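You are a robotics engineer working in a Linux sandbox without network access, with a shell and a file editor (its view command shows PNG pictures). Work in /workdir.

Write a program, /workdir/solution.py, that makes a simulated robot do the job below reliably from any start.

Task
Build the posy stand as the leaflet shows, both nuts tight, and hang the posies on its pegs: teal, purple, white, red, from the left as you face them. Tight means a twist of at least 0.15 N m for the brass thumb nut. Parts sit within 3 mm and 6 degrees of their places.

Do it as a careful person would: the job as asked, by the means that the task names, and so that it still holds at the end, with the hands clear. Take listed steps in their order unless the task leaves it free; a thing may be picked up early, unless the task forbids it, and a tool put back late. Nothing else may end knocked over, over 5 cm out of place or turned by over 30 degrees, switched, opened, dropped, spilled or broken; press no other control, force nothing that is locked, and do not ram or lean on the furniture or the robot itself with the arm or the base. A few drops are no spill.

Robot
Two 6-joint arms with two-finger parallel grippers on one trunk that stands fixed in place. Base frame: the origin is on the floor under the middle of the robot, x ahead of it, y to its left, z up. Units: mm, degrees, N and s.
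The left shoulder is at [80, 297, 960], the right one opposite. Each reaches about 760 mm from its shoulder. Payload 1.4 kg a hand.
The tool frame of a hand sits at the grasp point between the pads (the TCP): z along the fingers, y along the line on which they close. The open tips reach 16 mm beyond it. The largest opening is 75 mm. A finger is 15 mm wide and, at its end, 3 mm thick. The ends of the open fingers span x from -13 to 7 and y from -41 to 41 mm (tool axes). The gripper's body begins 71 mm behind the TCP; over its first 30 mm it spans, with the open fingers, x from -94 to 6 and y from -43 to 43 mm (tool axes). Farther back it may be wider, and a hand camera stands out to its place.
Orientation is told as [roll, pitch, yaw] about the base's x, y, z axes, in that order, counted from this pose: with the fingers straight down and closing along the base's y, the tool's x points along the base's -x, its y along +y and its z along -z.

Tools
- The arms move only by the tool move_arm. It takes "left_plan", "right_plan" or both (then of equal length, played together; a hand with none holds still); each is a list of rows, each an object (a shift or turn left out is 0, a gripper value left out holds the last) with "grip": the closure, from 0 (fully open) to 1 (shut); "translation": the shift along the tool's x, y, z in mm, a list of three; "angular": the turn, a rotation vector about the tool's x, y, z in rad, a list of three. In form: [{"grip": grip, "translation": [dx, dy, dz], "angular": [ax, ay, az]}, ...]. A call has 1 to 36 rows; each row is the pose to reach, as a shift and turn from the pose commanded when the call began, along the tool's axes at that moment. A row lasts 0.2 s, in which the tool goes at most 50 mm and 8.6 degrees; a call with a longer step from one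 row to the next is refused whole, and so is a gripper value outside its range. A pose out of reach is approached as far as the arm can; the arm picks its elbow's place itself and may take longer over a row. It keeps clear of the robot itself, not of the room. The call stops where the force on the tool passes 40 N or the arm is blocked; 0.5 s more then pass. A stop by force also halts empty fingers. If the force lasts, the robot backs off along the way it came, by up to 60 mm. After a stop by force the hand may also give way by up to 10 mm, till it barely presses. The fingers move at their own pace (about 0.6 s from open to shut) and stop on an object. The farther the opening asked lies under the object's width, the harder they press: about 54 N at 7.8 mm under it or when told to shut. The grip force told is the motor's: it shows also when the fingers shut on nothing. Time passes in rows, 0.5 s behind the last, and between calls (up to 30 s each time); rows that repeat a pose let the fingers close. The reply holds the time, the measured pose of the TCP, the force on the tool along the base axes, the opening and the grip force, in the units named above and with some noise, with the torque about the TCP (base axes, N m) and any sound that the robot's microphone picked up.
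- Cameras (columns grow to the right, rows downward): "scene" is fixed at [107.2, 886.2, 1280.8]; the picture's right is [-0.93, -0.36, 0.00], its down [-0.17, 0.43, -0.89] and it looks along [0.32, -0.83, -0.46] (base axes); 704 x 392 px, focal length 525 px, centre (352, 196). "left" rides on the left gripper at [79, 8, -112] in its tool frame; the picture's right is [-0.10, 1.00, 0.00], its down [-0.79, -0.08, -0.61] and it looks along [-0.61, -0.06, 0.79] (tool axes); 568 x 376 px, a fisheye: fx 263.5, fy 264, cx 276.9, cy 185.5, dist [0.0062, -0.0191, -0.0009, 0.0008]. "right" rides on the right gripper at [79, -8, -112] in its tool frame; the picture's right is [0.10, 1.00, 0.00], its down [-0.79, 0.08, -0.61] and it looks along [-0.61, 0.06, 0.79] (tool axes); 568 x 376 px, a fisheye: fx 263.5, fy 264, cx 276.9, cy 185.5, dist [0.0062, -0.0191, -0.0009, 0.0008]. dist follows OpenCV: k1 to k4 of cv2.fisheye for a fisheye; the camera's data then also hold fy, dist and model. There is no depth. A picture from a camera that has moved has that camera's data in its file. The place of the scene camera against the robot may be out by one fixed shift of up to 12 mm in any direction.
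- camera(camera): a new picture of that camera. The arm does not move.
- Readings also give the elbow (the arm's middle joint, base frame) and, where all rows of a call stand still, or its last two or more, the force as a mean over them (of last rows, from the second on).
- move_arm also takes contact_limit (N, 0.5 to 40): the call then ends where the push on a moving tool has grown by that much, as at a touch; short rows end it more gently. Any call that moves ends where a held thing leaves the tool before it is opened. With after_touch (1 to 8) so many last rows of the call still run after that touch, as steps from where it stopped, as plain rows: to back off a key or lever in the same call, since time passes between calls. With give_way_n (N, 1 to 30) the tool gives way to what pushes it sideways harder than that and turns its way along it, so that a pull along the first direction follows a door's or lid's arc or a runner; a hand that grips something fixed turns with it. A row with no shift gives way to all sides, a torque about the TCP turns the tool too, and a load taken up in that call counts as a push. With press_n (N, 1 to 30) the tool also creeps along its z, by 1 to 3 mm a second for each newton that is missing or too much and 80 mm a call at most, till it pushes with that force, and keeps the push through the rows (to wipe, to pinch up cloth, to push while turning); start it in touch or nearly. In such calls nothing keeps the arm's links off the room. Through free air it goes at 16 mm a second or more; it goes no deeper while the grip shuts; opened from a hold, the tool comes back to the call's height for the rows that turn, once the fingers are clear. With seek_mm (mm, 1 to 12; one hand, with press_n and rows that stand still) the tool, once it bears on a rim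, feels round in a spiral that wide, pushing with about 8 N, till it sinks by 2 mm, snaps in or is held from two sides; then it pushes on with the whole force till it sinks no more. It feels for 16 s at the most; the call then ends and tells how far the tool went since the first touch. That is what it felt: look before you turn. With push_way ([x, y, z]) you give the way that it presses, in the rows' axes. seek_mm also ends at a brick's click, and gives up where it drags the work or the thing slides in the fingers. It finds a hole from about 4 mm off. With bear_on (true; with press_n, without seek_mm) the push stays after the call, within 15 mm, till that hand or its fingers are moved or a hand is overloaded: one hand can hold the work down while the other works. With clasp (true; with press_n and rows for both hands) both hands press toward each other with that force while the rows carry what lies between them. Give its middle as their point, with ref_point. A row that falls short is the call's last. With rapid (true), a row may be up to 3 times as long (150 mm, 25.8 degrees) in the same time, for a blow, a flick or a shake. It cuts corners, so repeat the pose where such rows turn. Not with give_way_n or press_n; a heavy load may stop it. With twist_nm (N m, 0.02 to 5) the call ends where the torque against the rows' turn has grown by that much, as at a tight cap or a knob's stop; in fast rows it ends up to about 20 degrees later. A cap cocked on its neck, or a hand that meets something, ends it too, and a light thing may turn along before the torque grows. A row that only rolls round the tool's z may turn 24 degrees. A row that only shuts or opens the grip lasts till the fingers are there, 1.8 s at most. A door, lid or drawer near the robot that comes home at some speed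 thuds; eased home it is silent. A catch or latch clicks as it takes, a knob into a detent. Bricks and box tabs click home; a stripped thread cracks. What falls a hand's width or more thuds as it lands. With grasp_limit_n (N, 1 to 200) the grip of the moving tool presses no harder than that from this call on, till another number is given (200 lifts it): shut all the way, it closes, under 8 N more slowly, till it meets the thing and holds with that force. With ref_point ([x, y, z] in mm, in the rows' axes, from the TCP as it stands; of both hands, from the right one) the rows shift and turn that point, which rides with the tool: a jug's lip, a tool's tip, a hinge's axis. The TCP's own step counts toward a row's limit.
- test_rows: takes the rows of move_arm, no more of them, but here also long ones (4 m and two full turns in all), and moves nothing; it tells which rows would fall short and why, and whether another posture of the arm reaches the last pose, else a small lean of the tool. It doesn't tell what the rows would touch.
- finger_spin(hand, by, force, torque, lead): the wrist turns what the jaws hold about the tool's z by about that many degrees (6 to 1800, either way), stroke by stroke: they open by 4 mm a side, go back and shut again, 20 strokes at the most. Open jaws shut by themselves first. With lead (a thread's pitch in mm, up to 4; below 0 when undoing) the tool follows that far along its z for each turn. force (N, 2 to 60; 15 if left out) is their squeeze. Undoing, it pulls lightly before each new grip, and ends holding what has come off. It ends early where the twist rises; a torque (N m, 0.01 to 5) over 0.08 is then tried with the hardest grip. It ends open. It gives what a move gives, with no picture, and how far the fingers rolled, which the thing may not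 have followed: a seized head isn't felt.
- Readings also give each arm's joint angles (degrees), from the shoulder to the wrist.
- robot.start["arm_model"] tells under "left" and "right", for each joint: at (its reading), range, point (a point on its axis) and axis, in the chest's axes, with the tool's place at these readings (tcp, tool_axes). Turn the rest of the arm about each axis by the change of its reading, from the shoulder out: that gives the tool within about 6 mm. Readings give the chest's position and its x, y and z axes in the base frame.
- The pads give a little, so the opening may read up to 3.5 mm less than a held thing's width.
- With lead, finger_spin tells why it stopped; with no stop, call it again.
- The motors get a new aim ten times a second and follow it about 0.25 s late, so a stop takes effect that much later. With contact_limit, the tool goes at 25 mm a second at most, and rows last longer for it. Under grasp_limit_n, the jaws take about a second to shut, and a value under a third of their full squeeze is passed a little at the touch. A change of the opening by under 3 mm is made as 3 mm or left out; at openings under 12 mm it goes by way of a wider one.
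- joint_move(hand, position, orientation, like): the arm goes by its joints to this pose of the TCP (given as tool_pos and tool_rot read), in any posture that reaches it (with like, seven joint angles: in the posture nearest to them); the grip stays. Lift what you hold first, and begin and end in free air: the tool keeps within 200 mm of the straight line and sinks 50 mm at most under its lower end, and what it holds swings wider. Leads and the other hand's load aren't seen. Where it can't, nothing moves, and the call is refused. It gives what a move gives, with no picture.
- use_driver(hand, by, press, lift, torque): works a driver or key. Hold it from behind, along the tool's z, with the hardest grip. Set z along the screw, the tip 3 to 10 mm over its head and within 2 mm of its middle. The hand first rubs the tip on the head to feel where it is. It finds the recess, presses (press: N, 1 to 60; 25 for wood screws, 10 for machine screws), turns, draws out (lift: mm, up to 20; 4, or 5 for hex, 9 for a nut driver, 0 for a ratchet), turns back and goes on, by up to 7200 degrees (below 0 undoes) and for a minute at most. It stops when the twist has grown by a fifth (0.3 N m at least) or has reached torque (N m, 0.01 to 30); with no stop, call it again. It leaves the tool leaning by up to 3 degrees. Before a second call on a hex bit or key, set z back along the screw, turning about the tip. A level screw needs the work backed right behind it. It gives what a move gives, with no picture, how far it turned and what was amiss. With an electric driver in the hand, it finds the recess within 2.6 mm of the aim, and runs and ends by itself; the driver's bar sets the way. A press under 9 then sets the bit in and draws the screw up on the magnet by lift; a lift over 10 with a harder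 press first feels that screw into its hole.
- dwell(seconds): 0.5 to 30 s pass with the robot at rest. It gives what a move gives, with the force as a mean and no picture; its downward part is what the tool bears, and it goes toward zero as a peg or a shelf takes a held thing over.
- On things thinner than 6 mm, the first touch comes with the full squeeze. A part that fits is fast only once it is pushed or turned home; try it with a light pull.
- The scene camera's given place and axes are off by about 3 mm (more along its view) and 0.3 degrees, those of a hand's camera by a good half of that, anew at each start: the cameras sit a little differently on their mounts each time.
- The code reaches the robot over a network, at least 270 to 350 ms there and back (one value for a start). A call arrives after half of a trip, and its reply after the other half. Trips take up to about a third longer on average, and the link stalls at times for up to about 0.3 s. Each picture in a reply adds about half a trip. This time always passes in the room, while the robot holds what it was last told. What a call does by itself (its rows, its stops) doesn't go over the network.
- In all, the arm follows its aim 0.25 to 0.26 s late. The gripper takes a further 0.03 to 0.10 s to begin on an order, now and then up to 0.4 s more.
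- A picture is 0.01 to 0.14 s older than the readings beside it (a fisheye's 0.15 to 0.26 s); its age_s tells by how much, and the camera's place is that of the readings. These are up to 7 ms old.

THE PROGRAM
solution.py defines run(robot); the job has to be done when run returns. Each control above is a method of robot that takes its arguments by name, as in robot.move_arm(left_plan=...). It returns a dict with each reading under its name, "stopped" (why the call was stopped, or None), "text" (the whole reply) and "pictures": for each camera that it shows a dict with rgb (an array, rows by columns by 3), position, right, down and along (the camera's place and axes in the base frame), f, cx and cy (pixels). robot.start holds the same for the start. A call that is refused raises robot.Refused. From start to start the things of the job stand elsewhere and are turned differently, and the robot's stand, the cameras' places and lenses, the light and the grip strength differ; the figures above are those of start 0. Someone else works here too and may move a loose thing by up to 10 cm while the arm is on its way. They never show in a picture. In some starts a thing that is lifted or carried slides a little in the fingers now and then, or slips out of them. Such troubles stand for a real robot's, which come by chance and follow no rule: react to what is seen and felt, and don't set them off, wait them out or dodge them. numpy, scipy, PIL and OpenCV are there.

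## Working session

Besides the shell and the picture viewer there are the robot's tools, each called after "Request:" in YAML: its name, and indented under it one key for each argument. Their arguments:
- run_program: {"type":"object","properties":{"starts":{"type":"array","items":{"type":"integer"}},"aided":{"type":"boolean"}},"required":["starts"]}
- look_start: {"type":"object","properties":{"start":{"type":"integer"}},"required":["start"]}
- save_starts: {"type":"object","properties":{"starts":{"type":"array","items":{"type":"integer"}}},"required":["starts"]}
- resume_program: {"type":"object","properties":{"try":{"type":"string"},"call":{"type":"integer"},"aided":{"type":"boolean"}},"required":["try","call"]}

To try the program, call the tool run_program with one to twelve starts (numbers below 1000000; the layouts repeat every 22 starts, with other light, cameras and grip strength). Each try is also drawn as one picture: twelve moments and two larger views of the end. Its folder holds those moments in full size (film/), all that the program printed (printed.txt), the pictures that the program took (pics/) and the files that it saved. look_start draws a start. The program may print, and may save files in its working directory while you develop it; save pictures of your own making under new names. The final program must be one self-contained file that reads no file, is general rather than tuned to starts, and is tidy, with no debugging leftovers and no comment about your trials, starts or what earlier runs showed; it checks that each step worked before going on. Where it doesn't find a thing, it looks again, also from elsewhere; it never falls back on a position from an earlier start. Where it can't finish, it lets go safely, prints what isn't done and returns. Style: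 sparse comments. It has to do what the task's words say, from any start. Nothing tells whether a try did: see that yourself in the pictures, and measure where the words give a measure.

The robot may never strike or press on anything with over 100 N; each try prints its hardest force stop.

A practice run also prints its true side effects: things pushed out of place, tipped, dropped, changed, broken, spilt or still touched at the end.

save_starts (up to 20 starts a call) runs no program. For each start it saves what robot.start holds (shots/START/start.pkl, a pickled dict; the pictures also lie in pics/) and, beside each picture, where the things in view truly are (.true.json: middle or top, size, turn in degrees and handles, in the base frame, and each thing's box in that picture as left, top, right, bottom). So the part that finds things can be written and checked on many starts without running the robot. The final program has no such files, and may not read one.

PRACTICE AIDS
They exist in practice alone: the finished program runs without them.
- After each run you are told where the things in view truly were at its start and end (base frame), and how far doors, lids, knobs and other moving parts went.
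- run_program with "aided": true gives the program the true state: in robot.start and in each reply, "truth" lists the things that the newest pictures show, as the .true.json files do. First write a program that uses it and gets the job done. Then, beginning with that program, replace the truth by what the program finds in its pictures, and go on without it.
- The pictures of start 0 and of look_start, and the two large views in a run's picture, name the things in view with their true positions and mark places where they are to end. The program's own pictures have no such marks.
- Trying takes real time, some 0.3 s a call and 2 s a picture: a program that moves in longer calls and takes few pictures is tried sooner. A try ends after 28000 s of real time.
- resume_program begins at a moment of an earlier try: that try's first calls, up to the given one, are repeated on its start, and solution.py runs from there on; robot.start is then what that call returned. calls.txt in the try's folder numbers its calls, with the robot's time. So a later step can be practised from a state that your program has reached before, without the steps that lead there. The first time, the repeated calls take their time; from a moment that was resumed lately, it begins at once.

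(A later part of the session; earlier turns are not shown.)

```bash
cd /workdir/dev; cat src/f_motion.py src/g_handling.py
```

```text
# Motion

SHAKE = np.outer([1, -0.85, 0.7, -0.55, 0.4, -0.25, 0.1, 0], [0.5, 0.6, -0.8, 0.8, 0.8, 0.8]) * DEG


class Setback(Exception):
    """A step went wrong in a way that a fresh attempt may mend."""


class DeadEnd(Exception):
    """The job can't be finished."""


def eased(path, tools, mm, degrees):
    """Spreads a path of joint angles over rows, starting and ending gently."""
    distance, angle = gap(tools[:-1], tools[1:])
    cost = np.max([distance / mm, angle / degrees, np.abs(np.diff(path, axis=0)).max(1) / DEG / degrees], 0)
    length = np.r_[0, np.cumsum(cost + 1e-9)]
    t = np.linspace(0, 1, int(1.5 * length[-1]) + 3)[1:]
    return np.stack([np.interp(t * t * (3 - 2 * t) * length[-1], length, joint) for joint in path.T], 1)


def through(*points):
    legs = [np.linspace(a, b, 2 + int(np.abs(b - a).max() / (2 * DEG)))[1:] for a, b in zip(points, points[1:])]
    return np.vstack([points[0]] + legs)


class Rig:
    """Moves the arms on the estimate and keeps them off the things."""

    def __init__(self, robot):
        self.robot, self.world = robot, World(robot.start)
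        self.rng = np.random.default_rng(1)
        self.walls = [box((-300, -700, 0), (158, 700, 893)), box((-300, -700, 0), (125, 700, 1300))]

    def obstacles(self, arm, skip=()):
        out = [(np.eye(4), b) for b in self.walls]
        for part in self.world.parts:
            if part.known and part not in skip and not (arm and part.rides_on(arm)):
                T = part.pose
                out += [(T, b) for b in part.kind.boxes]
        return out

    def body(self, arm, q, opening, load=None):
        """Points with radii that cover the arm, and its load, at each of these joint angles."""
        frames = arm.frames(q)
        hand = np.vstack([PALM, finger(-1, opening), finger(1, opening)] + ([] if load is None else [load]))
        balls = np.stack([carry(frames[int(b[0])], b[1:4]) for b in BALLS[4:]], -2)
        return (np.concatenate([balls, carry(frames[6], hand)], -2),
                np.r_[BALLS[4:, 4], np.full(len(PALM), 3), np.zeros(len(hand) - len(PALM))])

    def apart(self, points, radii, arm, q):
        """Clearance of such points from an arm at the joint angles q."""
        frames = arm.frames(q)
        balls = np.array([carry(frames[int(b[0])], b[1:4]) for b in BALLS])
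        hand = carry(inv(frames[6]), points)
        gaps = [norm(points - ball, axis=-1) - r for ball, r in zip(balls, BALLS[:, 4])]
        wide = arm.opening / 2 + np.array([9, 25])
        gaps += [box_distance(hand, box((-30, -wide[0], -15), (7, wide[0], 16))),
                 box_distance(hand, box((-62, -wide[1], -68), (7, wide[1], -15))),
                 box_distance(hand, box((-94, -48, -101), (7, 48, -61)))]
        return (np.min(gaps, 0) - radii).min(-1)

    def clearance(self, arm, q, opening=None, load=None, obstacles=None, alone=False):
        points, radii = self.body(arm, q, arm.opening if opening is None else opening, load)
        other = self.world.other(arm)
        least = np.inf if alone else self.apart(points, radii, other, other.q) - 8
        # The elbow and forearm stay high above everything but the other arm.
        points, radii = points[..., 5:, :], radii[5:]
        least = np.minimum(least, (points[..., 2] - TABLE - radii).min(-1) + 2)
        low, high = (points - radii[:, None]).min(1) - 35, (points + radii[:, None]).max(1) + 35
        for T, bounds in self.obstacles(arm) if obstacles is None else obstacles:
            middle, half = carry(T, bounds.mean(0)), np.abs(T[:3, :3]) @ np.ptp(bounds, axis=0) / 2
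            near = ((middle + half > low) & (middle - half < high)).all(1)
            if near.any():
                gaps = box_distance((points[near] - place(T)) @ T[:3, :3], bounds) - radii
                least[near] = np.minimum(least[near], gaps.min(1))
        return least

    def load_of(self, arm):
        return carry(arm.held.offset, arm.held.kind.cloud) if arm.held else None

    def route(self, arm, goal):
        """Bends the straight path in joint space until it is free. Gives it and the clearance that it lacks."""
        load, obstacles, rng = self.load_of(arm), self.obstacles(arm), self.rng
        ends = self.clearance(arm, np.array([arm.q, goal]), None, load, obstacles)

        def rated(stops):
            path = through(*stops)
            points = place(arm.chain.tool(path))
            near = [norm(points - points[i], axis=1) + 200 * norm(path - path[i], axis=1) for i in (0, -1)]
            wanted = np.minimum(22, np.minimum(ends[0] + 0.1 * near[0], ends[1] + 0.1 * near[1]) - 1.5)
            clear = self.clearance(arm, path, None, load, obstacles)
            lack = np.maximum(wanted - clear, 0)
            return SimpleNamespace(stops=stops, path=path, lack=lack.max(), cost=lack @ lack + 2 * len(path),
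                                   free=np.all(clear > np.minimum(0.4 * wanted, wanted - 1)))

        best = now = straight = rated(arm.q + np.outer([0, 0.15, 0.4, 0.6, 0.85, 1], goal - arm.q))
        for attempt in range(600):
            if best.free and best.lack <= attempt / 25:
                return best.path, best.lack
            now = straight if attempt % 120 == 0 else now
            first, last = np.sort(rng.integers(1, 5, 2))
            stops, size = now.stops.copy(), rng.uniform(0.1, 1) * min(1.5, 0.3 + now.lack / 25)
            step = size * (rng.normal(0, 55, 3) + (-35, 0, 35))
            turn = nudge(size * rng.normal(0, 1, 6) * scatter(0, 14))
            stops[first:last + 1], room = arm.chain.solve(pose(p=step) @ arm.chain.tool(stops[first:last + 1]) @ turn)
            if room.min() > -15:
                stops[1:-1] = np.clip(stops[1:-1], Chain.LOW + DEG, Chain.HIGH - DEG)
                now = min(now, rated(stops), key=lambda r: r.cost)
                best = min(best, now, key=lambda r: (not r.free, r.cost))
        raise Setback("no free way for the %s arm" % arm.name)

    def note(self, reply, driven):
        for arm in self.world.arms:
            arm.follow(arm.reading(reply), arm is driven)
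            arm.opening, arm.twist = reply[arm.name + "_gripper_width"], reply[arm.name + "_ft_torque"][2]

    def play(self, arm, path, grips=None, **options):
        """Commands these joint angles, one a row."""
        for first in range(0, len(path), 36):
            tools = arm.chain.tool(np.array(path[first:first + 36]))
            rows = [{"translation": d[:3].tolist(), "angular": d[3:].tolist()} for d in nudge_of(inv(arm.aim) @ tools)]
            for row, grip in zip(rows, grips[first:] if grips else ()):
                row["grip"] = grip
            try:
                reply = self.robot.move_arm(**{arm.name + "_plan": rows}, **options)
            except self.robot.Refused as refusal:
                raise Setback(refusal)
            self.note(reply, None if grips else arm)
            arm.aim = arm.reading(reply) if reply["stopped"] else tools[-1]
            for holder in self.world.arms:
                if holder.held and not grips and holder.opening < holder.held.kind.width - 6:
                    part, holder.held = holder.held, None
                    part.lose()
                    raise Setback("the %s slipped out" % part.name)
            if reply["stopped"]:
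                raise Setback(reply["stopped"])

    def command(self, arm):
        return arm.chain.solve(arm.aim)[0]

    def lead(self, arm, q, push=None):
        """How far the soft joints are commanded past q to bear the load and to push (point, force)."""
        frames, part = arm.frames(q), arm.held
        loads = [push] if push else []
        if part:
            loads.append((carry(frames[6] @ part.offset, part.kind.middle), part.kind.weight * Z))
        return arm.bias + sum(arm.chain.torques(frames, *load) for load in loads) / Chain.STIFFNESS

    def follow(self, arm, path, mm, degrees, push=None, shake=0.0):
        """Runs along a path that starts where the arm is. A fading shake at its end frees the joints."""
        start, end = self.command(arm) - arm.q, self.lead(arm, path[-1], push)
        length = np.r_[0, np.cumsum(norm(np.diff(path, axis=0), axis=1) + 1e-6)]
        path = path + start + np.outer(length / length[-1], end - start)
        rows = eased(path, arm.chain.tool(path), mm, degrees)
        self.play(arm, np.vstack([rows, rows[-1] + shake * SHAKE if shake else rows[-1:]]))

    def reach(self, arm, T):
        q, room = arm.joints(T)
        if room.min() < -1:
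            raise Setback("out of the %s arm's reach" % arm.name)
        return q

    def travel(self, arm, T):
        path, lack = self.route(arm, self.reach(arm, T))
        self.follow(arm, path, *np.array((26, 4.5) if arm.held else (36, 5.5)) / (1 + lack / 10))

    def curve(self, arm, tools, mm, degrees, push=None, shake=0.0):
        """Runs through tool poses, the first of which is about where the tool is."""
        self.follow(arm, np.vstack([arm.q, self.reach(arm, tools)[1:]]), mm, degrees, push, shake)

    def line(self, arm, T, mm=14.0, push=None, shake=0.0):
        self.follow(arm, self.reach(arm, blend(arm.pose, T, np.linspace(0, 1, 12))), mm, 3, push, shake)

    def settle(self, arm, T, within, point=(0, 0, 0), tries=4):
        """Brings this point of the tool, in free air, to where it is at the pose T."""
        for _ in range(tries):
            self.line(arm, T, 10, shake=1.0)
            lag = np.clip(self.reach(arm, T) - arm.q, -1.5 * DEG, 1.5 * DEG)
            arm.bias += lag * (0.25 + 0.5 * ramp(np.abs(lag), 0.3 * DEG, 0.9 * DEG))
            if norm((carry(T, point) - carry(arm.pose, point)) * (1, 1, 0.6)) < within:
                return True
        return False

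    @contextmanager
    def close_work(self, arm):
        """After a setback in here, the hand backs out straight to where it began."""
        start = arm.pose
        try:
            yield
        except Setback:
            if not arm.held:
                self.grip(arm, 45)
            self.line(arm, start, 6)
            raise

    def grip(self, arm, opening, limit=200):
        closure = float(np.clip(1 - opening / 75, 0, 1))
        self.play(arm, [self.command(arm)] * 2, [closure] * 2, grasp_limit_n=limit)

    def picture(self, arm):
        return self.robot.camera(camera=arm.name)["pictures"][arm.name]

    def look(self, arm):
        view, base = self.world.view(arm, self.picture(arm)), self.world.base
        seen = self.world.observe(view, arm)
        base.misses = {True: 0, False: base.misses + 1, None: base.misses}[seen.get(base)]
        if base.misses > 3:
            base.lose()
            raise Setback("the base isn't where it was")
        return view, seen

    def park(self, arm):
        T = hand_pose((270, 390 * arm.side, 1010), 20 * arm.side, -10)
        if gap(arm.pose, T)[0] > 30:
            self.travel(arm, T)

    def viewpoint(self, arm, target, prefer, distance=(150, 230), avoid=(), skip=()):
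        """A tool pose from which the camera sees the target; prefer rates the directions toward the camera."""
        count, rng, other = 3000, self.rng, self.world.other(arm)
        toward = np.arctan2(*(target - arm.chain.root)[1::-1]) / DEG
        R = hand_pose((0, 0, 0), toward + rng.uniform(-70, 70, count), rng.uniform(-80, 10, count),
                      rng.uniform(-35, 35, count))
        side, up = rng.uniform(-0.65, 0.65, count), rng.uniform(0.1, 0.5, count)
        ray = unit(np.c_[np.tan(side), -np.tan(up), np.ones(count)])
        far = rng.uniform(*distance, count)
        seen_at = carry(arm.camera.offset, ray * far[:, None])
        tools = pose(p=target - np.einsum("nij,nj->ni", R[:, :3, :3], seen_at)) @ R
        q, room = arm.joints(tools)
        eyes = carry(tools, place(arm.camera.offset))
        merit = (prefer(unit(eyes - target)) - far / 400 + np.minimum(room, 12) / 30
                 - 0.5 * ramp(np.hypot(0.55 * side, up), 0.36, 0.22) - 0.08 * norm(q - arm.q, axis=1))
        order = [i for i in np.argsort(-merit) if room[i] > 3][:240]
        obstacles, hiding = self.obstacles(arm), self.obstacles(arm, skip)
        for first in range(0, len(order), 30):
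            chosen = np.array(order[first:first + 30])
            free = self.clearance(arm, q[chosen], None, self.load_of(arm), obstacles) > 22
            for busy in avoid:
                free &= self.apart(*self.body(arm, q[chosen], arm.opening), other, busy) > 30
            sight = target + (eyes[chosen] - target)[:, None] * np.linspace(0.2, 1, 12)[:, None]
            free &= self.apart(sight, 0, other, avoid[-1] if len(avoid) else other.q) > 4
            for T, bounds in hiding:
                free &= ~crosses(carry(inv(T), sight[:, 0]), carry(inv(T), sight[:, -1]), bounds, 3)
            if free.any():
                return tools[chosen[free][0]]
        return None


# Picking and placing

HOVER = 45.0


def fingertips(kind):
    return np.vstack([finger(side, kind.width + 9, FINGER[:1]) for side in (-1, 1)])


def holds(kind, places, yaws, pitches, tip=3.5, rolls=(0,)):
    """Tool poses in the frame of a lying part, with the fingertips this high over the table."""
    x, *turns = grid(places, yaws, pitches, rolls).T
    R = hand_pose((0, 0, 0), *turns)
    pad, lowest = carry(R, (-2, 0, 12)), carry(R, fingertips(kind))[..., 2].min(1)
    return shift(x - pad[:, 0], -pad[:, 1], tip - kind.rest - lowest) @ R


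def any_holds(kind):
    """Costs and holds for merely moving a part."""
    places = {"post": (50, 80, 110, 140), "rail": (0, -60, 60), "nut": (0,), "posy": (24, 14)}[kind.name]
    G = holds(kind, places, range(0, 360, 20 if kind is NUT else 180), (41, 36, 28, 15, 0, -14, -30, -43),
              rolls=(0, -18, 18) if kind is POSY else (0,))
    return np.abs(G[:, 0, 3] - kind.middle[0]) / 300 + 0.5 * np.abs(G[:, 2, 2] + 0.98) + 5 * np.abs(G[:, 2, 1]), G


def strain(arm, tools):
    """A cost for how near the arm comes to its limits over each series of poses."""
    room = arm.room(tools).min(-1)
    return np.where(room > 3.5, 1 - np.minimum(room, 16) / 16, np.inf)


def cheapest(moves, ends, stop):
    """The cheapest series of (spot, way) from spot 0, where each way takes a part up and puts it down."""
    so_far, links, best, least = np.r_[0, stop[1:] + np.inf], [], [], np.inf
    for _ in range(4):
        total = so_far[:, None] + ends
        if total.min() < least:
            least, (spot, way) = total.min(), np.unravel_index(total.argmin(), total.shape)
            best = [(spot, moves.shape[1] + way)]
            for sources, ways in links[::-1]:
                way = ways[spot]
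                best[:0], spot = [(sources[way], way), (spot, way)], sources[way]
        taken = so_far[:, None] + moves
        put = taken.min(0) + moves
        links.append((taken.argmin(0), put.argmin(1)))
        so_far = put.min(1) + stop
    return best


def raised(T, heights):
    """Each of the poses T at each of these heights above it."""
< truncated lines 303-323 >
... yaw * arm.side, pitch, roll * arm.side))
                self.look(arm)
            self.park(arm)
        for part in world.parts:
            self.find(part)
        self.bound_ground()

    def bound_ground(self):
        """Keeps the work to the stretch of table on which the parts lie."""
        world = self.world
        ends = np.vstack([carry(p.pose, p.kind.cloud) for p in world.parts])
        back = carry(world.base.pose, BASE.cloud)[:, 0].max()
        self.ground = box((185, ends[:, 1].min() - 20), (back + 10, ends[:, 1].max() + 45))
        # The leaflet leans back behind the base.
        self.walls.append(box((back + 80, world.base.pose[1, 3] - 330, 800), (1200, 1200, 1020)))

    def find(self, part):
        """Looks for a missing part wherever it is likeliest to be, and then again from another side."""
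        while not part.sure:
            part.searches += 1
            if part.searches > 40:
                raise DeadEnd("can't find the " + part.name)
            if part.known and part.searches % 5:
                spot, near = carry(part.pose, part.kind.centre), 150 + part.kind.length / 3
                before = unit(part.seen_from - spot)
                self.inspect(spot, lambda v: 0.5 * self.rng.random(len(v)) - 2 * np.abs(v[:, 2] - 0.7) - 2 * ramp(v @ before, 0.85, 0.97),
                             (near, near + 100), [part])
            else:
                part.lose()
                spot = max(part.PLACES, key=lambda p: part.odds @ part.near(p, 50))
                part.odds *= 1 - 0.4 * part.near(spot, 60)
                self.inspect(spot, lambda v: v[:, 2] + 0.4 * self.rng.random(len(v)), (230, 350))

    def inspect(self, target, prefer, distance, skip=()):
        """Looks at a point with whichever free hand gets the better view."""
        for arm in sorted(self.world.arms, key=lambda a: self.rng.normal(0, 60) - target[1] * a.side):
            other = self.world.other(arm)
            if not arm.held:
                if not other.held:
                    self.park(other)
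                T = self.viewpoint(arm, target, prefer, distance, skip=skip)
                if T is not None:
                    self.grip(arm, 0)
                    self.travel(arm, T)
                    return self.look(arm)[1]
        return {}

    def tightness(self, arm, tools, opening, obstacles, least=1.5):
        """A cost for how near the arm comes to things at these poses."""
        q, room = arm.joints(tools)
        clear = self.clearance(arm, q, opening, None, obstacles, True) - least
        if clear.min() < 0 or room.min() < 1:
            return np.inf
        return ramp(clear.min(), 4, 0) + 2 * ramp(clear[-1], 16, 0)

    def spots(self, part):
        """Free places on the table for a part, with the room around each: now, and off what is reserved."""
        cells = grid(*(np.arange(lo, hi, 4) for lo, hi in self.ground.T), [TABLE + 12])
        count, kind = 30000 if part.kind in (POST, RAIL) else 3000, part.kind
        xy = self.rng.uniform(*self.ground, (count, 2))
        poses = shift(*xy.T, TABLE + kind.rest) @ spin(Z, self.rng.uniform(-180, 180, count))
        points = carry(poses, np.unique(kind.cloud * (1, 1, 0), axis=0))[..., :2]
        space, rooms = np.minimum(20 - box_distance(cells[:, :2], self.ground), 40), []
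        for things in (self.obstacles(None, [part]), self.reserved):
            for T, bounds in things:
                space = np.minimum(space, box_distance(carry(inv(T), cells), bounds))
            plan = np.pad(space.reshape(len(np.unique(cells[:, 0])), -1), 1)
            index = np.clip(np.int32((points - self.ground[0]) / 4 + 1.5), 0, np.array(plan.shape) - 1)
            rooms.append(plan[index[..., 0], index[..., 1]].min(1))
        chosen = np.union1d(*(np.flatnonzero(room > 16)[:800] for room in rooms))
        return poses[chosen], rooms[0][chosen], rooms[1][chosen]

    def in_the_way(self, part, things):
        points = carry(part.pose, part.kind.cloud)
        return any(box_distance(carry(inv(T), points), bounds).min() < 10 for T, bounds in things)

    def plan(self, part, options):
        """The first of the fewest and easiest moves that end with a part taken by one of the options.

        An option is a cost, an arm and a hold. Gives arm, hold and where to put the part (None: keep it).
        """
        kind, obstacles = part.kind, self.obstacles(None, [part])
        poses, room, lasting = self.spots(part)
        distance, angle = gap(part.pose, poses)
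        stop = np.r_[np.inf, 3 - room / 40 + distance / 700 + angle / 300 * (kind is not NUT)]
        stay = np.where(np.r_[not self.in_the_way(part, self.reserved), lasting > 16], 0, np.inf)
        poses = np.concatenate([part.pose[None], poses])
        ways = [(cost, arm, G) for arm in self.world.arms for cost, G in zip(*any_holds(kind))]
        moves, ways = len(ways), ways + options
        costs = np.array([cost + self.rng.uniform(0, self.whim) + strain(arm, raised(poses @ G, (0, HOVER)))
                          for cost, arm, G in ways]).T
        costs[:, moves:] += stay[:, None]
        checked, fresh = set(), [(0, way) for way in np.flatnonzero(costs[0] < np.inf)]
        for _ in range(400):
            for spot, way in fresh:
                _, arm, G = ways[way]
                tight = self.tightness(arm, raised(poses[spot] @ G, (0, 20, HOVER)), kind.width + 9,
                                       obstacles + (self.coming(part) if way >= moves else []))
                costs[spot, way] += tight
                if spot and tight > 0.5:
                    distance, angle = gap(poses[spot], poses[1:])
                    costs[1:, way] += 0.3 * ((distance < 40) & (angle < 30))
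            checked.update(fresh)
            steps = cheapest(costs[:, :moves], costs[:, moves:], stop)
            fresh = [step for step in steps if step not in checked]
            if not steps:
                break
            if not fresh:
                return (*ways[steps[0][1]][1:], poses[steps[1][0]] if len(steps) > 1 else None)
        raise Setback("can't get at the " + part.name)

    def plan_turn(self, part):
        """Arm, hold and pose of release that tip a part toward upright by up to a quarter turn, or else just move it."""
        kind, P, rng, count = part.kind, part.pose, self.rng, 6000
        obstacles, (spots, room, _) = self.obstacles(None, [part]), self.spots(part)
        chosen = rng.integers(len(spots), size=count)
        turn = rng.uniform(66 if kind is NUT else 48, 90, count) * (rng.random(count) < 0.9)
        heading = np.arctan2(-P[0, 2], P[1, 2]) / DEG + (P[2, 2] < -0.7) * rng.uniform(0, 360, count)
        frame = pose(p=carry(P, kind.centre)) @ spin(Z, heading if kind is NUT else np.full(count, yaw_of(P)))
        hand = hand_pose((0, 0, 0), 90 * (kind is NUT) + 180 * rng.integers(2, size=count), rng.uniform(-50, 44, count))
        G = inv(P) @ frame @ hand @ shift(1, 0, -14)
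        ends = spots[chosen] @ spin(X, turn) @ inv(frame) @ P
        lowest = np.minimum(carry(ends, kind.cloud)[..., 2].min(1), carry(ends @ G, fingertips(kind))[..., 2].min(1) - 2)
        ends = shift(z=TABLE - lowest) @ ends
        tools = np.concatenate([raised(T @ G, (0, 20, HOVER)) for T in (P, ends)], 1)
        costs = np.array([strain(arm, tools) - turn / 15 - room[chosen] / 20 for arm in self.world.arms])
        for a, i in zip(*np.unravel_index(np.argsort(costs, None)[:1500], costs.shape)):
            if costs[a, i] < np.inf and self.tightness(self.world.arms[a], tools[i], kind.width + 9, obstacles) < np.inf:
                return self.world.arms[a], G[i], ends[i]
        raise Setback("can't turn the %s over" % part.name)

    def coming(self, part):
        """What will stand in the room by the time that this part is needed."""
        return [] if self.goal is None else [(self.goal, b) for b in FRAME[:{RAIL: 2, POSY: 4}.get(part.kind, 3)]]

    def make_ready(self, part, options):
        """Moves a part until it lies clear and one of the options can take it. Gives that arm and hold."""
        for _ in range(8):
            self.find(part)
            try:
                arm, G, T = self.plan_turn(part) if upset(part.kind, part.pose) else self.plan(part, options)
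            except Setback:
                self.tease_out(part)
                continue
            if T is None:
                return arm, G
            self.pick(arm, part, G)
            self.put_down(arm, T)
        raise Setback("can't get at the " + part.name)

    def tease_out(self, part):
        """Draws a part that no hold can get at into the open, with the shut fingertips pressing on it."""
        kind, rng, count, obstacles = part.kind, self.rng, 1000, self.obstacles(None, [part])
        steps, centre = carry(spin(Z, rng.uniform(0, 360, count)), 35 * X), carry(part.pose, kind.centre)
        moved = carry(part.pose, kind.cloud) + np.multiply.outer([0.2, 0.5, 1], steps)[:, :, None]
        room = np.min([box_distance(carry(inv(T), moved), bounds).min(-1) for T, bounds in obstacles], 0)
        R = hand_pose((0, 0, 0), rng.uniform(-180, 180, count), rng.uniform(-40, 20, count), rng.uniform(-20, 20, count))
        start = pose(p=centre + kind.width / 2 * Z) @ R @ shift(1, 0, -16)
        tools = np.concatenate([raised(start, (HOVER, 0)), raised(pose(p=steps) @ start, (0, HOVER))], 1)
        gain = np.minimum(room, 25).sum(0) / 10 - norm(centre[:2] + steps[:, :2] - self.ground.mean(0), axis=1) / 40
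        costs = np.array([strain(arm, tools) - gain + 3 * R[:, 2, 2] for arm in self.world.arms])
        for a, i in zip(*np.unravel_index(np.argsort(costs, None), costs.shape)):
            arm = self.world.arms[a]
            if costs[a, i] < np.inf and self.tightness(arm, tools[i], 0, obstacles) < np.inf:
                break
        else:
            part.lose()
            raise Setback("can't get at the " + part.name)
        self.make_way(arm, tools[i])
        self.grip(arm, 0)
        self.travel(arm, tools[i, 0])
        self.confirm(arm, part)
        slip = pose(p=carry(part.pose, kind.centre) - centre)
        with self.close_work(arm):
            self.settle(arm, slip @ shift(z=12) @ tools[i, 1], 1.5, tries=2)
            for T in slip @ shift(z=-6) @ tools[i, 1:3]:
                self.line(arm, T, 4, (place(T), -3 * Z))
        self.line(arm, shift(z=HOVER) @ arm.pose)
        part.lose()

    def fetch(self, part, options):
        arm, G = self.make_ready(part, options)
        self.pick(arm, part, G)
        return arm

    def make_way(self, arm, tools):
        """Parks the other arm if it is near any of these poses."""
        other = self.world.other(arm)
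        points, radii = self.body(arm, through(arm.q, *self.reach(arm, tools)), 40, self.load_of(arm))
        if self.apart(points, radii, other, other.q).min() < 50:
            self.park(other)

    def confirm(self, arm, part):
        """Measures a lying part from close by, with a second look from higher up if in doubt."""
        start = arm.pose
        for height in (0, 50):
            if height and arm.room(shift(z=height) @ start) > 2:
                self.travel(arm, shift(z=height) @ start)
            part.loosen(level(part.kind, part.pose) * scatter((2.5, 2.5, 0), (0, 0, 2)))
            view, seen = self.look(arm)
            if seen[part]:
                return
        part.lose()
        self.world.search(view, arm, [part])
        raise Setback("the %s isn't where it was" % part.name)

    def pick(self, arm, part, G):
        width = part.kind.width
        self.make_way(arm, raised(part.pose @ G, (HOVER, 0)))
        q = self.reach(arm, raised(part.pose @ G, (0, 20)))
        opening = next(width + extra for extra in (22, 16, 12, 9) if extra == 9 or self.clearance(
            arm, q, width + extra, None, self.obstacles(arm, [part]), True).min() > min(extra / 4, 5))
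        self.grip(arm, max(opening, 45))
        self.travel(arm, shift(z=HOVER) @ part.pose @ G)
        self.confirm(arm, part)
        self.grip(arm, opening)
        with self.close_work(arm):
            self.settle(arm, shift(z=28) @ part.pose @ G, 1.5, tries=2)
            self.settle(arm, part.pose @ G, 1.0, tries=2)
            self.grip(arm, 0)
            if abs(arm.opening - width + 1) > 3.5:
                part.lose()
                raise Setback("missed the " + part.name)
        self.seize(arm, part, G)
        self.line(arm, shift(z=HOVER) @ arm.pose, 10)

    def seize(self, arm, part, G):
        """The pads centre and square the part; it stays as it lay along them."""
        part.lay_as = inv(lying(part.kind, part.pose)) @ part.pose if upset(part.kind, part.pose) else np.eye(4)
        d = nudge_of(inv(arm.pose) @ part.pose @ G) * (1, 0, 1, 0, 1, 0)
        local = nudge(d) @ inv(G)
        play = scatter((1.5, 0.4, 1.5), (0.6, 1.5, 0.6) if part.kind in (POST, RAIL) else (3, 3, 3))
        part.reset(arm, local, twists(inv(local)) * play)
        arm.held = part

    def check_hold(self, arm, *watchers):
        """Measures anew how the part lies in the fingers, as it may have slid."""
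        part = arm.held
        for width in (1, 2.5):
            part.loosen(width * twists(inv(part.offset)) * scatter((2, 0.05, 2), (0.1, 3, 0.1)))
            if self.sees(part, arm, *watchers):
                return True
        return False

    def sees(self, part, *eyes):
        return any([self.look(eye)[1].get(part) for eye in eyes])

    def put_down(self, arm, T):
        part = arm.held
        self.make_way(arm, raised(T @ inv(part.offset), (HOVER, 0)))
        self.travel(arm, shift(z=HOVER) @ T @ inv(part.offset))
        seen, flat = self.check_hold(arm), T[2, 2] > 0.9999
        with self.close_work(arm):
            self.line(arm, shift(z=8) @ T @ inv(part.offset))
            self.line(arm, shift(z=-2) @ T @ inv(part.offset), 4)
        self.let_go(arm, part.kind.width + (12 if flat else 9))
        part.lay(part.pose, 2, 2)
        if not (seen and flat):
            part.lose()
        if not flat:
            self.line(arm, arm.pose @ shift(z=-25), 5)
        self.line(arm, shift(z=HOVER) @ arm.pose)

    def lay_aside(self, arm):
        """Puts the held part on the nearest free place that the hand can get to, the way up that it lay."""
        part = arm.held
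        poses, room, _ = self.spots(part)
        poses = poses @ part.lay_as
        distance, angle = gap(part.pose, poses)
        tools = raised(poses @ inv(part.offset), (0, 20, HOVER))
        costs = strain(arm, tools) - room / 40 + distance / 300 + angle / 200
        for i in np.argsort(costs)[:200]:
            if costs[i] + self.tightness(arm, tools[i], part.kind.width + 12, self.obstacles(arm), -3) < np.inf:
                return self.put_down(arm, poses[i])
        raise Setback("no place to put the %s down" % part.name)

    def let_go(self, arm, opening):
        arm.held = None
        self.grip(arm, opening)
```

```bash
cd /workdir/dev; cat src/h_job.py
```

```text
# The job

SIDE_HOLD = holds(POST, [88], [0], [21])[0]
SKEWS = np.array([0, -8, 8, -16, 16, -24, 24])
TWIST, FREE_RUN = 0.33, 1900
PLAY = {POST: scatter(0.3, 0.45), RAIL: scatter((1.5, 1.5, 0.3), (1, 0.1, 0.4)), NUT: scatter((0.3, 0.3, 0.8), 1),
        POSY: twists(shift(RING)) * scatter((1, 1, 4), (12, 4, 2))}


def socket(side, quarter=0):
    return shift(side * SPAN, 0, BASE_TOP - TENON) @ spin(Z, 90 * np.asarray(quarter)) @ spin(Y, -90)


def hook(peg, out=0.0, rise=0.0, skew=0.0):
    """Where a posy hangs in the rail's frame, drawn out along its peg and lifted."""
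    ring = peg * X + (PEG_ROOT + PEG_TIP) / 2 + out * unit(PEG_TIP - PEG_ROOT) + (rise - RING_RADIUS + RING_WIRE + 2) * Z
    return pose(p=ring) @ spin(Z, 90 + skew) @ spin(Y, -90) @ shift(-RING)


def awkwardness(T):
    """How far a place of the stand is from those where both arms work well; up to 1 will do."""
    x, y = T[..., 0, 3], T[..., 1, 3]
    return np.max([np.abs(x - 425) / 35, np.abs(y - 75) / 85, np.abs(wrap(yaw_of(T) + 90 - 0.1 * y)) / 10], 0)


class Job(Handler):

    def __init__(self, robot):
        super().__init__(robot)
        self.planted, self.started, self.turned, self.tight, self.complete = {}, {}, {}, set(), False

    def watch(self, arm, target, tools, elevation=35, skip=(), distance=(150, 230)):
        """Brings the other hand's camera to see the target from the side while this arm is at these poses."""
        other, tools = self.world.other(arm), np.array(tools)
        own = unit((carry(tools[-1], place(arm.camera.offset)) - target) * (1, 1, 0))

        def prefer(v):
            return -1.2 * np.abs(unit(v * (1, 1, 0)) @ own) ** 2 - np.abs(np.arcsin(v[:, 2]) / DEG - elevation) / 50

        for farther in (1, 1.4, 1.9):
            T = self.viewpoint(other, target, prefer, farther * np.array(distance), self.reach(arm, tools), skip)
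            if T is not None:
                with suppress(Setback):
                    self.grip(other, 0)
                    self.travel(other, T)
                    return (other,)
        return ()

    def align(self, arm, target, point, watchers, within):
        """Settles a point of the held part where target() puts it, until the cameras agree."""
        part = arm.held
        for _ in range(3):
            self.settle(arm, target() @ inv(part.offset), within, carry(part.offset, point), 2)
            seen = self.sees(part, arm, *watchers) or self.check_hold(arm, *watchers)
            if seen and norm((carry(target(), point) - carry(part.pose, point))[:2]) < 1.3 * within:
                return

    def carry_to(self, arm, T, mm=5.0, press=0.0, shake=1.0):
        """Moves the held part straight to T, pressing down if it meets something."""
        self.line(arm, T @ inv(arm.held.offset), mm, (carry(T, arm.held.kind.middle), -press * Z), shake)

    def unsettle(self, share=1.0):
        """Allows for a touch having shifted the base, or what sits on it within its play."""
        world = self.world
        world.base.loosen(share * scatter((0.7, 0.7, 0), (0, 0, 0.3)))
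        for part in world.posts + [world.rail]:
            if part.parent is world.base:
                part.reset(world.base, part.local, PLAY[part.kind])

    def insert(self, arm, above, point, watchers, within=1.0, press=0.0):
        """Lowers the held part until it enters; above(h) is its pose with that point h over the entry."""
        part = arm.held
        self.unsettle()
        self.check_hold(arm, *watchers)
        for attempt in range(12):
            aside = pose(p=carry(spin(Z, 137.5 * attempt), 0.65 * np.sqrt(max(attempt - 1, 0)) * X))
            self.align(arm, lambda: aside @ above(4.5), point, watchers, within)
            self.carry_to(arm, aside @ above(-8), 3, press)
            self.check_hold(arm, *watchers)
            if (carry(part.pose, point) - carry(above(0), point))[2] < -4:
                return
            self.carry_to(arm, aside @ above(7), shake=0)
            self.unsettle()
            self.sees(part, arm, *watchers)
        raise Setback("the %s won't go into its place" % part.name)

    def press_home(self, arm, seat, watchers):
        part = arm.held
        for press, allowed in ((1, 1.5), (2, 1.5), (4, 2), (4, 2.5)):
            self.carry_to(arm, seat(), 4, press)
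            self.check_hold(arm, *watchers)
            if (carry(part.pose, part.kind.cloud) - carry(seat(), part.kind.cloud))[:, 2].mean() < allowed:
                return self.line(arm, arm.pose, shake=1.0)
        raise Setback("the %s sticks on its way home" % part.name)

    def mount(self, arm, parent, local, opening):
        """Lets go of the held part at its place on the stand."""
        part = arm.held
        self.let_go(arm, opening)
        part.reset(parent, local, PLAY[part.kind])

    def expect(self, arm, *parts):
        """Makes sure that fitted parts are in their places, looking from elsewhere if need be."""
        unseen = set(parts)
        if arm:
            unseen -= {p for p, seen in self.look(arm)[1].items() if seen}
        for part in parts:
            for attempt in range(5):
                if part in unseen:
                    self.unsettle(3 * attempt)
                    seen = self.inspect(carry(part.pose, part.kind.middle), lambda v: self.rng.random(len(v)) - v[:, 0],
                                        (170, 300), [part, self.world.rail])
                    unseen -= {p for p in seen if seen[p]}
            if part in unseen:
                part.lose()
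                raise Setback("the %s isn't in its place" % part.name)

    def post_costs(self, arm, G, side, post):
        """What it takes to set a post into a socket with this hold, for each of its four turns."""
        tools = raised(self.world.base.pose @ socket(side, range(4)) @ G, (0, 25, 55))
        return [cost + (cost < np.inf and self.tightness(arm, T, 40, self.obstacles(arm, [post]), 5))
                for cost, T in zip(strain(arm, tools), tools)]

    def post_options(self, post, side):
        return [(min(self.post_costs(arm, G, side, post)) + G[0, 3] / 200 - G[0, 2], arm, G)
                for arm in self.world.arms for G in holds(POST, (62, 76, 90), [0], (11, 16, 21, 26))]

    def plant_post(self, post, side):
        base = self.world.base
        arm = self.fetch(post, self.post_options(post, side))
        seat = socket(side, np.argmin(self.post_costs(arm, inv(post.offset), side, post)))

        def above(height):
            return shift(z=TENON + height) @ base.pose @ seat

        tools = np.array([above(35), above(-TENON), above(5)]) @ inv(post.offset)
        self.make_way(arm, tools)
        self.travel(arm, tools[0])
        with self.close_work(arm):
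            watchers = self.watch(arm, carry(base.pose, (side * SPAN, 0, 45)), tools, skip=[post, base])
            self.insert(arm, above, (0, 0, 0), watchers)
            self.press_home(arm, lambda: above(-TENON), watchers)
        self.mount(arm, base, seat, 45)
        self.planted[side] = post
        self.line(arm, arm.pose @ shift(z=-50))
        self.expect(arm, post)

    def slides(self):
        """Ways for the base to a good place, within the ground and past as few parts as can be."""
        base, rng, count = self.world.base, self.rng, 1500
        y = rng.uniform(10, 140, count)
        goals = np.c_[rng.uniform(405, 445, count), y]
        turn = wrap(0.1 * y - 90 + rng.uniform(-5, 5, count) - yaw_of(base.pose))
        turn -= 360 * np.sign(turn) * (np.abs(turn) > 130) * rng.integers(2, size=count)
        bulge = rng.normal(0, 1, (count, 1, 2)) * (15 + np.abs(turn) / 4)[:, None, None]
        s = np.linspace(0, 1, 31)[:, None]
        xy = place(base.pose)[:2] * (1 - s) + goals[:, None] * s + bulge * np.sin(np.pi * s)
        turns = spin(Z, yaw_of(base.pose) + turn[:, None] * s.T)
        extent = carry(turns, corners(BASE.solids[0]))[..., :2].max(-2)
        xy = np.minimum(np.maximum(xy, self.ground[0] + extent), self.ground[1] - extent - 5)
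        paths = shift(xy[..., 0], xy[..., 1], TABLE) @ turns
        costs = awkwardness(paths[:, -1]) + np.abs(turn) / 200 + norm(np.diff(xy, axis=1), axis=-1).sum(1) / 300
        for part in self.lying_parts():
            points = carry(part.pose, np.unique(part.kind.cloud * (1, 1, 0), axis=0))
            gaps = box_distance(carry(inv(paths[:, 2::2]), points)[..., :2], BASE.solids[0][:, :2])
            costs += 1.5 * (gaps.min((1, 2)) < 14)
        return paths[np.argsort(costs)]

    def lying_parts(self):
        return [p for p in self.world.parts if p.parent is None and p.kind is not BASE]

    def grabs(self, path):
        """Splits a way of the base into stretches (arm, side, seat, poses), each dragged in one hold."""
        choices, stretches, at = [], [], 0
        for arm, side, quarter in product(self.world.arms, (-1, 1), range(4)):
            tools = (path @ socket(side, quarter) @ SIDE_HOLD)[:, None] @ shift(z=np.array([0, -55]))
            choices.append((arm, side, socket(side, quarter), tools, np.r_[arm.room(tools).min(1), 0]))
        while at < len(path) - 1:
            best, most = None, at + 0.5
            for arm, side, seat, tools, room in choices:
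                end = at - 1
                while room[end + 1] > 5 and self.tightness(
                        arm, tools[end + 1], 50, self.walls_and([(path[end + 1], FRAME[side < 0])]), 12) < np.inf:
                    end += 1
                if end > at and end + min(room[at:end + 1].min(), 20) / 21 > most:
                    best, most = (arm, side, seat, path[at:end + 1]), end + min(room[at:end + 1].min(), 20) / 21
            if not best:
                return None
            stretches.append(best)
            at = int(most)
        return stretches

    def walls_and(self, things):
        return [(np.eye(4), wall) for wall in self.walls] + things

    def bring_base(self):
        """Clears a way and slides the base, by its posts, to where the arms can finish the stand."""
        rail = self.world.rail
        for path in self.slides()[:200:8]:
            stretches = self.grabs(path)
            self.goal, self.reserved = path[-1], [(T, BASE.solids[0] + [[-4], [4]]) for T in path[::2]]
            try:
                if stretches and self.plan(rail, self.options(rail, path[-1])):
                    break
            except Setback:
                continue
        else:
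            raise Setback("no way to bring the base within reach")
        for part in self.lying_parts():
            if self.in_the_way(part, self.reserved) or self.gets_hemmed_in(part):
                self.make_ready(part, self.options(part, self.goal))
        for i, (arm, side, seat, poses) in enumerate(stretches):
            self.drag(arm, self.planted[side], seat, poses)
        self.goal, self.reserved = None, []

    def gets_hemmed_in(self, part):
        """Whether a hand can get at this part with ease now, but not once the stand is in its place."""
        def easy(obstacles):
            return any(self.tightness(arm, T, part.kind.width + 9, obstacles, 3) < 1.8 for arm in self.world.arms
                       for T in raised(part.pose @ any_holds(part.kind)[1], (0, 20, HOVER)) if strain(arm, T) < 0.7)

        later = self.obstacles(None, [part, self.world.base] + self.world.posts) + self.coming(part)
        return not easy(later) and easy(self.obstacles(None, [part]))

    def drag(self, arm, post, seat, path):
        base = self.world.base
        post.reset(base, seat, PLAY[POST])
        self.park(self.world.other(arm))
        self.grip(arm, 50)
        self.travel(arm, post.pose @ SIDE_HOLD @ shift(z=-55))
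        self.look(arm)
        self.settle(arm, post.pose @ SIDE_HOLD @ shift(z=-35), 1.5, tries=2)
        self.settle(arm, post.pose @ SIDE_HOLD, 1.2, tries=2)
        self.grip(arm, 0)
        hold = inv(base.pose) @ arm.pose
        self.curve(arm, path @ hold, 7, 2, (place(path[-1] @ hold), -0.5 * Z))
        self.line(arm, lying(BASE, arm.pose @ inv(hold)) @ hold, 4, shake=1.0)
        self.grip(arm, 45)
        base.lay(arm.pose @ inv(hold), 4, 2)
        self.line(arm, arm.pose @ shift(z=-55))
        self.look(arm)

    def options(self, part, stand):
        """The holds (cost, arm, hold) in which a part can go onto the stand at this place."""
        if part.kind is RAIL:
            return self.rail_options(stand)
        if part.kind is POSY:
            return self.posy_options(stand, PEGS[COLOURS.index(part.name)])
        return [o for side in (-1, 1) for o in self.nut_options(carry(stand, (side * SPAN, 0, STUD_TOP)))]

    def rail_options(self, stand):
        frame = self.walls_and([(stand, b) for b in FRAME[:2]])
        return [(strain(arm, tools) + self.tightness(arm, tools, 45, frame, 4) + abs(G[0, 3]) / 150 + G[2, 2], arm, G)
                for arm in self.world.arms for G in holds(RAIL, (0, -60, 60), (0, 180), range(-15, -45, -5), 5)
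                for tools in [raised(stand @ RAIL_SEAT @ G, (0, 35, 60))] if strain(arm, tools) < np.inf]

    def stud(self, side):
        return carry(self.planted[side].pose, STUD_TIP * X)

    def fit_rail(self):
        base, rail = self.world.base, self.world.rail
        arm = self.fetch(rail, self.options(rail, base.pose))
        far = max((-1, 1), key=lambda side: norm(self.stud(side) - arm.chain.root))

        def above(side, height, other_height):
            end = self.stud(side) + height * Z
            along = unit(end - self.stud(-side) - other_height * Z) * side
            across = unit(np.cross(Z, along))
            return pose(np.c_[along, across, np.cross(along, across)], end - side * SPAN * along)

        tools = np.array([above(far, 25, 25), above(far, -35, -35), above(far, 0, 8)]) @ inv(rail.offset)
        self.make_way(arm, tools)
        self.travel(arm, tools[0])
        with self.close_work(arm):
            watchers = self.watch(arm, self.stud(far), tools, 15, [rail, self.planted[far]])
            self.insert(arm, lambda h: above(far, h, max(h + 10, 6)), far * SPAN * X, watchers)
            watchers = self.watch(arm, self.stud(-far), tools, 35, [rail, self.planted[-far]]) or watchers
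            self.insert(arm, lambda h: above(-far, h, min(h - 6, -9)), -far * SPAN * X, watchers)
            self.press_home(arm, lambda: base.pose @ RAIL_SEAT, watchers)
        self.mount(arm, base, RAIL_SEAT, 42)
        self.line(arm, shift(z=10) @ arm.pose @ shift(z=-40))
        self.expect(arm, rail)

    def sweep(self, arm, top, G):
        """The headings, in turning order, through which this hold can run a nut down from the stud's top."""
        yaws = np.arctan2(*(top - arm.chain.root)[1::-1]) / DEG + np.arange(100, -101, -4)
        good = arm.room(raised(pose(p=top) @ spin(Z, yaws) @ G, (-14, 10))).min(1) > 5
        middle = len(yaws) // 2
        return yaws[np.r_[np.cumprod(good[middle::-1])[:0:-1], np.cumprod(good[middle:])] > 0]

    def nut_options(self, top, headings=range(0, 360, 10)):
        options = []
        for arm, pitch in product(self.world.arms, range(-15, -41, -5)):
            span = len(self.sweep(arm, top, holds(NUT, [0], [0], [pitch])[0]))
            options += [(3.5 - span / 10 - pitch / 30, arm, G) for G in holds(NUT, [0], headings, [pitch]) if span > 15]
        return options

    def start_nut(self, nut, side):
        """Slips a nut over a stud, down to where the thread begins."""
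        post = self.planted[side]
        arm = self.fetch(nut, self.nut_options(self.stud(side)))
        heading = yaw_of(inv(nut.offset) @ spin(Y, 180))
        yaws = self.sweep(arm, self.stud(side), spin(Z, -heading) @ inv(nut.offset))
        if len(yaws) < 8:
            raise Setback("the nut lies askew in the fingers")

        def above(height):
            return pose(p=self.stud(side) + height * Z) @ spin(Z, np.median(yaws) - heading)

        tools = np.array([above(22), above(0)]) @ inv(nut.offset)
        self.make_way(arm, tools)
        self.travel(arm, tools[0])
        with self.close_work(arm):
            watchers = self.watch(arm, self.stud(side), tools, 10, [post, self.world.rail])
            self.insert(arm, above, (0, 0, 0), watchers, 0.8, 0.5)
            self.line(arm, arm.pose, shake=1.0)
        self.mount(arm, post, shift(STUD_TIP - 7) @ spin(Y, 90), 40)
        self.started[side], self.turned[nut] = nut, 0
        self.line(arm, shift(z=25) @ arm.pose)
        self.expect(arm, nut)

    def tighten(self, nut, side):
        """Runs a nut down in long, light strokes and, near its seat, draws it up in small steps."""
        _, arm, G = min(self.nut_options(self.stud(side), [0]), key=lambda o: o[0], default=(0, None, 0))
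        if not arm:
            raise DeadEnd("the nut is out of reach")
        yaws = self.sweep(arm, self.stud(side), G)

        def tools(yaw, lift=0):
            return shift(z=lift) @ pose(p=place(nut.pose)) @ spin(Z, yaw) @ G

        def height():
            return nut.offset[0, 3] - SHOULDER - RAIL_TOP

        def swing_back(lift, looking):
            """Looks from both ends of the stroke fix the nut's place."""
            if looking:
                self.unsettle(2)
                nut.reset(nut.parent, shift(nut.offset[0, 3]) @ spin(Y, 90), PLAY[NUT])
                self.look(arm)
            self.curve(arm, tools(yaws[::-1], lift), 24, 7.5, shake=1.0)
            if looking:
                self.look(arm)
            if norm(place(arm.pose - tools(yaws[0]))) > 1.8:
                self.settle(arm, tools(yaws[0]), 1.5, tries=2)

        self.park(self.world.other(arm))
        self.grip(arm, 40)
        self.travel(arm, tools(yaws[-1], 25))
        with self.close_work(arm):
            swing_back(15, True)
            for stroke in range(int(3600 / np.ptp(yaws))):
                push = (place(nut.pose), -1.0 * Z * (height() > 4.5))
                if height() > 1 and self.turned[nut] < FREE_RUN:
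                    self.turned[nut] += np.ptp(yaws)
                    self.pinch(arm, 20)
                    self.curve(arm, tools(yaws), 20, 7, push)
                elif self.draw_up(arm, tools(np.arange(yaws[0], yaws[-1], -1)), push):
                    break
                nut.local = shift(-np.clip(height(), 0, np.ptp(yaws) / 360)) @ nut.local
                self.grip(arm, 40)
                swing_back(0, stroke % 3 == 2)
            else:
                raise Setback("the nut doesn't get tight")
        self.grip(arm, 44)
        self.line(arm, shift(z=25) @ arm.pose)
        self.unsettle(6)
        nut.loosen(PLAY[NUT])
        self.expect(arm, nut)
        if height() > 1.5:
            raise Setback("the nut binds above its seat")
        self.tight.add(nut)

    def pinch(self, arm, force):
        self.grip(arm, 0, force)
        if abs(arm.opening - NUT.width + 1) > 3.5:
            raise Setback("missed the nut on its stud")

    def draw_up(self, arm, tools, push):
        """Steps through poses a degree apart, with the hardest grip, until the twist is well over what is asked."""
        self.pinch(arm, 200)
        at = 8
        while at < len(tools):
            self.line(arm, tools[at], push=push)
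            if arm.twist > TWIST:
                return True
            at += 3 if arm.twist > TWIST / 2 else 8
        return False

    def posy_costs(self, arm, G, stand, peg):
        """What it takes to hang a posy with this hold, for each of the SKEWS."""
        tools = stand @ RAIL_SEAT @ np.stack([hook(peg, out, 6, SKEWS) for out in (0, 30, 60)], 1) @ G
        frame = self.walls_and([(stand, b) for b in FRAME[:2] + [RAIL.solids[0] + place(RAIL_SEAT)]])
        return [cost + abs(skew) / 6 + (cost < np.inf and self.tightness(arm, T, 30, frame, 4))
                for cost, skew, T in zip(strain(arm, tools), SKEWS, tools)]

    def posy_options(self, stand, peg):
        return [(min(self.posy_costs(arm, G, stand, peg)), arm, G)
                for arm in self.world.arms for G in holds(POSY, [19], [0], range(-10, 26, 5))]

    def hang(self, posy, peg):
        base, rail = self.world.base, self.world.rail
        arm = self.fetch(posy, self.posy_options(base.pose, peg))
        skew = SKEWS[np.argmin(self.posy_costs(arm, inv(posy.offset), base.pose, peg))]

        def before(out, rise=6):
            return rail.pose @ hook(peg, out, rise, skew)

        tools = np.array([before(0), before(55), before(30)]) @ inv(posy.offset)
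        self.make_way(arm, tools)
        self.travel(arm, tools[1])
        with self.close_work(arm):
            watchers = self.watch(arm, carry(before(35), RING * X), tools, 25, [posy, rail], (170, 280))
            self.check_hold(arm, *watchers)
            self.align(arm, lambda: before(30), RING * X, watchers, 2.0)
            self.carry_to(arm, before(0), 5)
            self.settle(arm, before(0, 1) @ inv(posy.offset), 1.2, carry(posy.offset, RING * X), 2)
        self.mount(arm, rail, hook(peg), 30)
        self.line(arm, before(55, 1) @ inv(before(0, 1)) @ arm.pose)
        self.expect(arm, posy)

    def loose(self, parts):
        return [p for p in parts if not p.rides_on(self.world.base)]

    def review(self):
        """Looks over all that is fitted."""
        self.expect(None, *[p for p in self.world.parts if p.rides_on(self.world.base)])

    def final_check(self):
        self.review()
        self.complete = True

    def next_step(self):
        """The first step of the leaflet that isn't done yet, with its arguments."""
        world, base = self.world, self.world.base
        self.planted, self.started = ({side: p for side, p in fitted.items() if not self.loose([p])}
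                                      for fitted in (self.planted, self.started))
        self.tight &= set(self.started.values())
        for side in sorted((-1, 1), key=lambda s: carry(base.pose, s * SPAN * X)[1]):
            if side not in self.planted:
                return self.plant_post, min(self.loose(world.posts), key=lambda p: p.pose[0, 3]), side
        if self.loose([world.rail]):
            return (self.bring_base,) if awkwardness(base.pose) > 1.3 else (self.fit_rail,)
        for side in (1, -1):
            if side not in self.started:
                return self.start_nut, min(self.loose(world.nuts), key=lambda p: p.pose[1, 3]), side
            if self.started[side] not in self.tight:
                return self.tighten, self.started[side], side
        for posy, peg in zip(world.posies, PEGS):
            if self.loose([posy]):
                return self.hang, posy, peg
        return (self.final_check,)

    def empty_hands(self):
        for arm in self.world.arms:
            if arm.held:
                self.lay_aside(arm)

    def work(self):
        """Takes step after step; after a setback it first empties the hands and takes stock."""
        for setbacks in range(25):
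            try:
                self.empty_hands()
                if self.ground is None:
                    self.survey()
                self.find(self.world.base)
                self.review()
                while not self.complete:
                    for part in self.world.parts:
                        self.find(part)
                    step, *arguments = self.next_step()
                    step(*arguments)
                return
            except (Setback, np.linalg.LinAlgError) as setback:
                print("Setback:", setback)
                self.goal, self.reserved, self.whim = None, [], min(self.whim + 0.15, 1)
        raise DeadEnd("too many setbacks")

    def withdraw(self):
        for action in [self.empty_hands] * 2 + [partial(self.park, arm) for arm in self.world.arms] * 2:
            with suppress(Setback):
                action()

    def unfinished(self):
        world = self.world
        return (["the %s isn't on the stand" % p.name for p in self.loose(world.parts[1:])]
                + ["a nut isn't tight" for nut in world.nuts if nut not in self.tight])


def run(robot):
    job = Job(robot)
    try:
        job.work()
        print("The stand is built and the posies hang on it.")
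    except DeadEnd as reason:
        print("Stopped: %s. Not done: %s." % (reason, "; ".join(job.unfinished()) or "the final check"))
    finally:
        job.withdraw()
```

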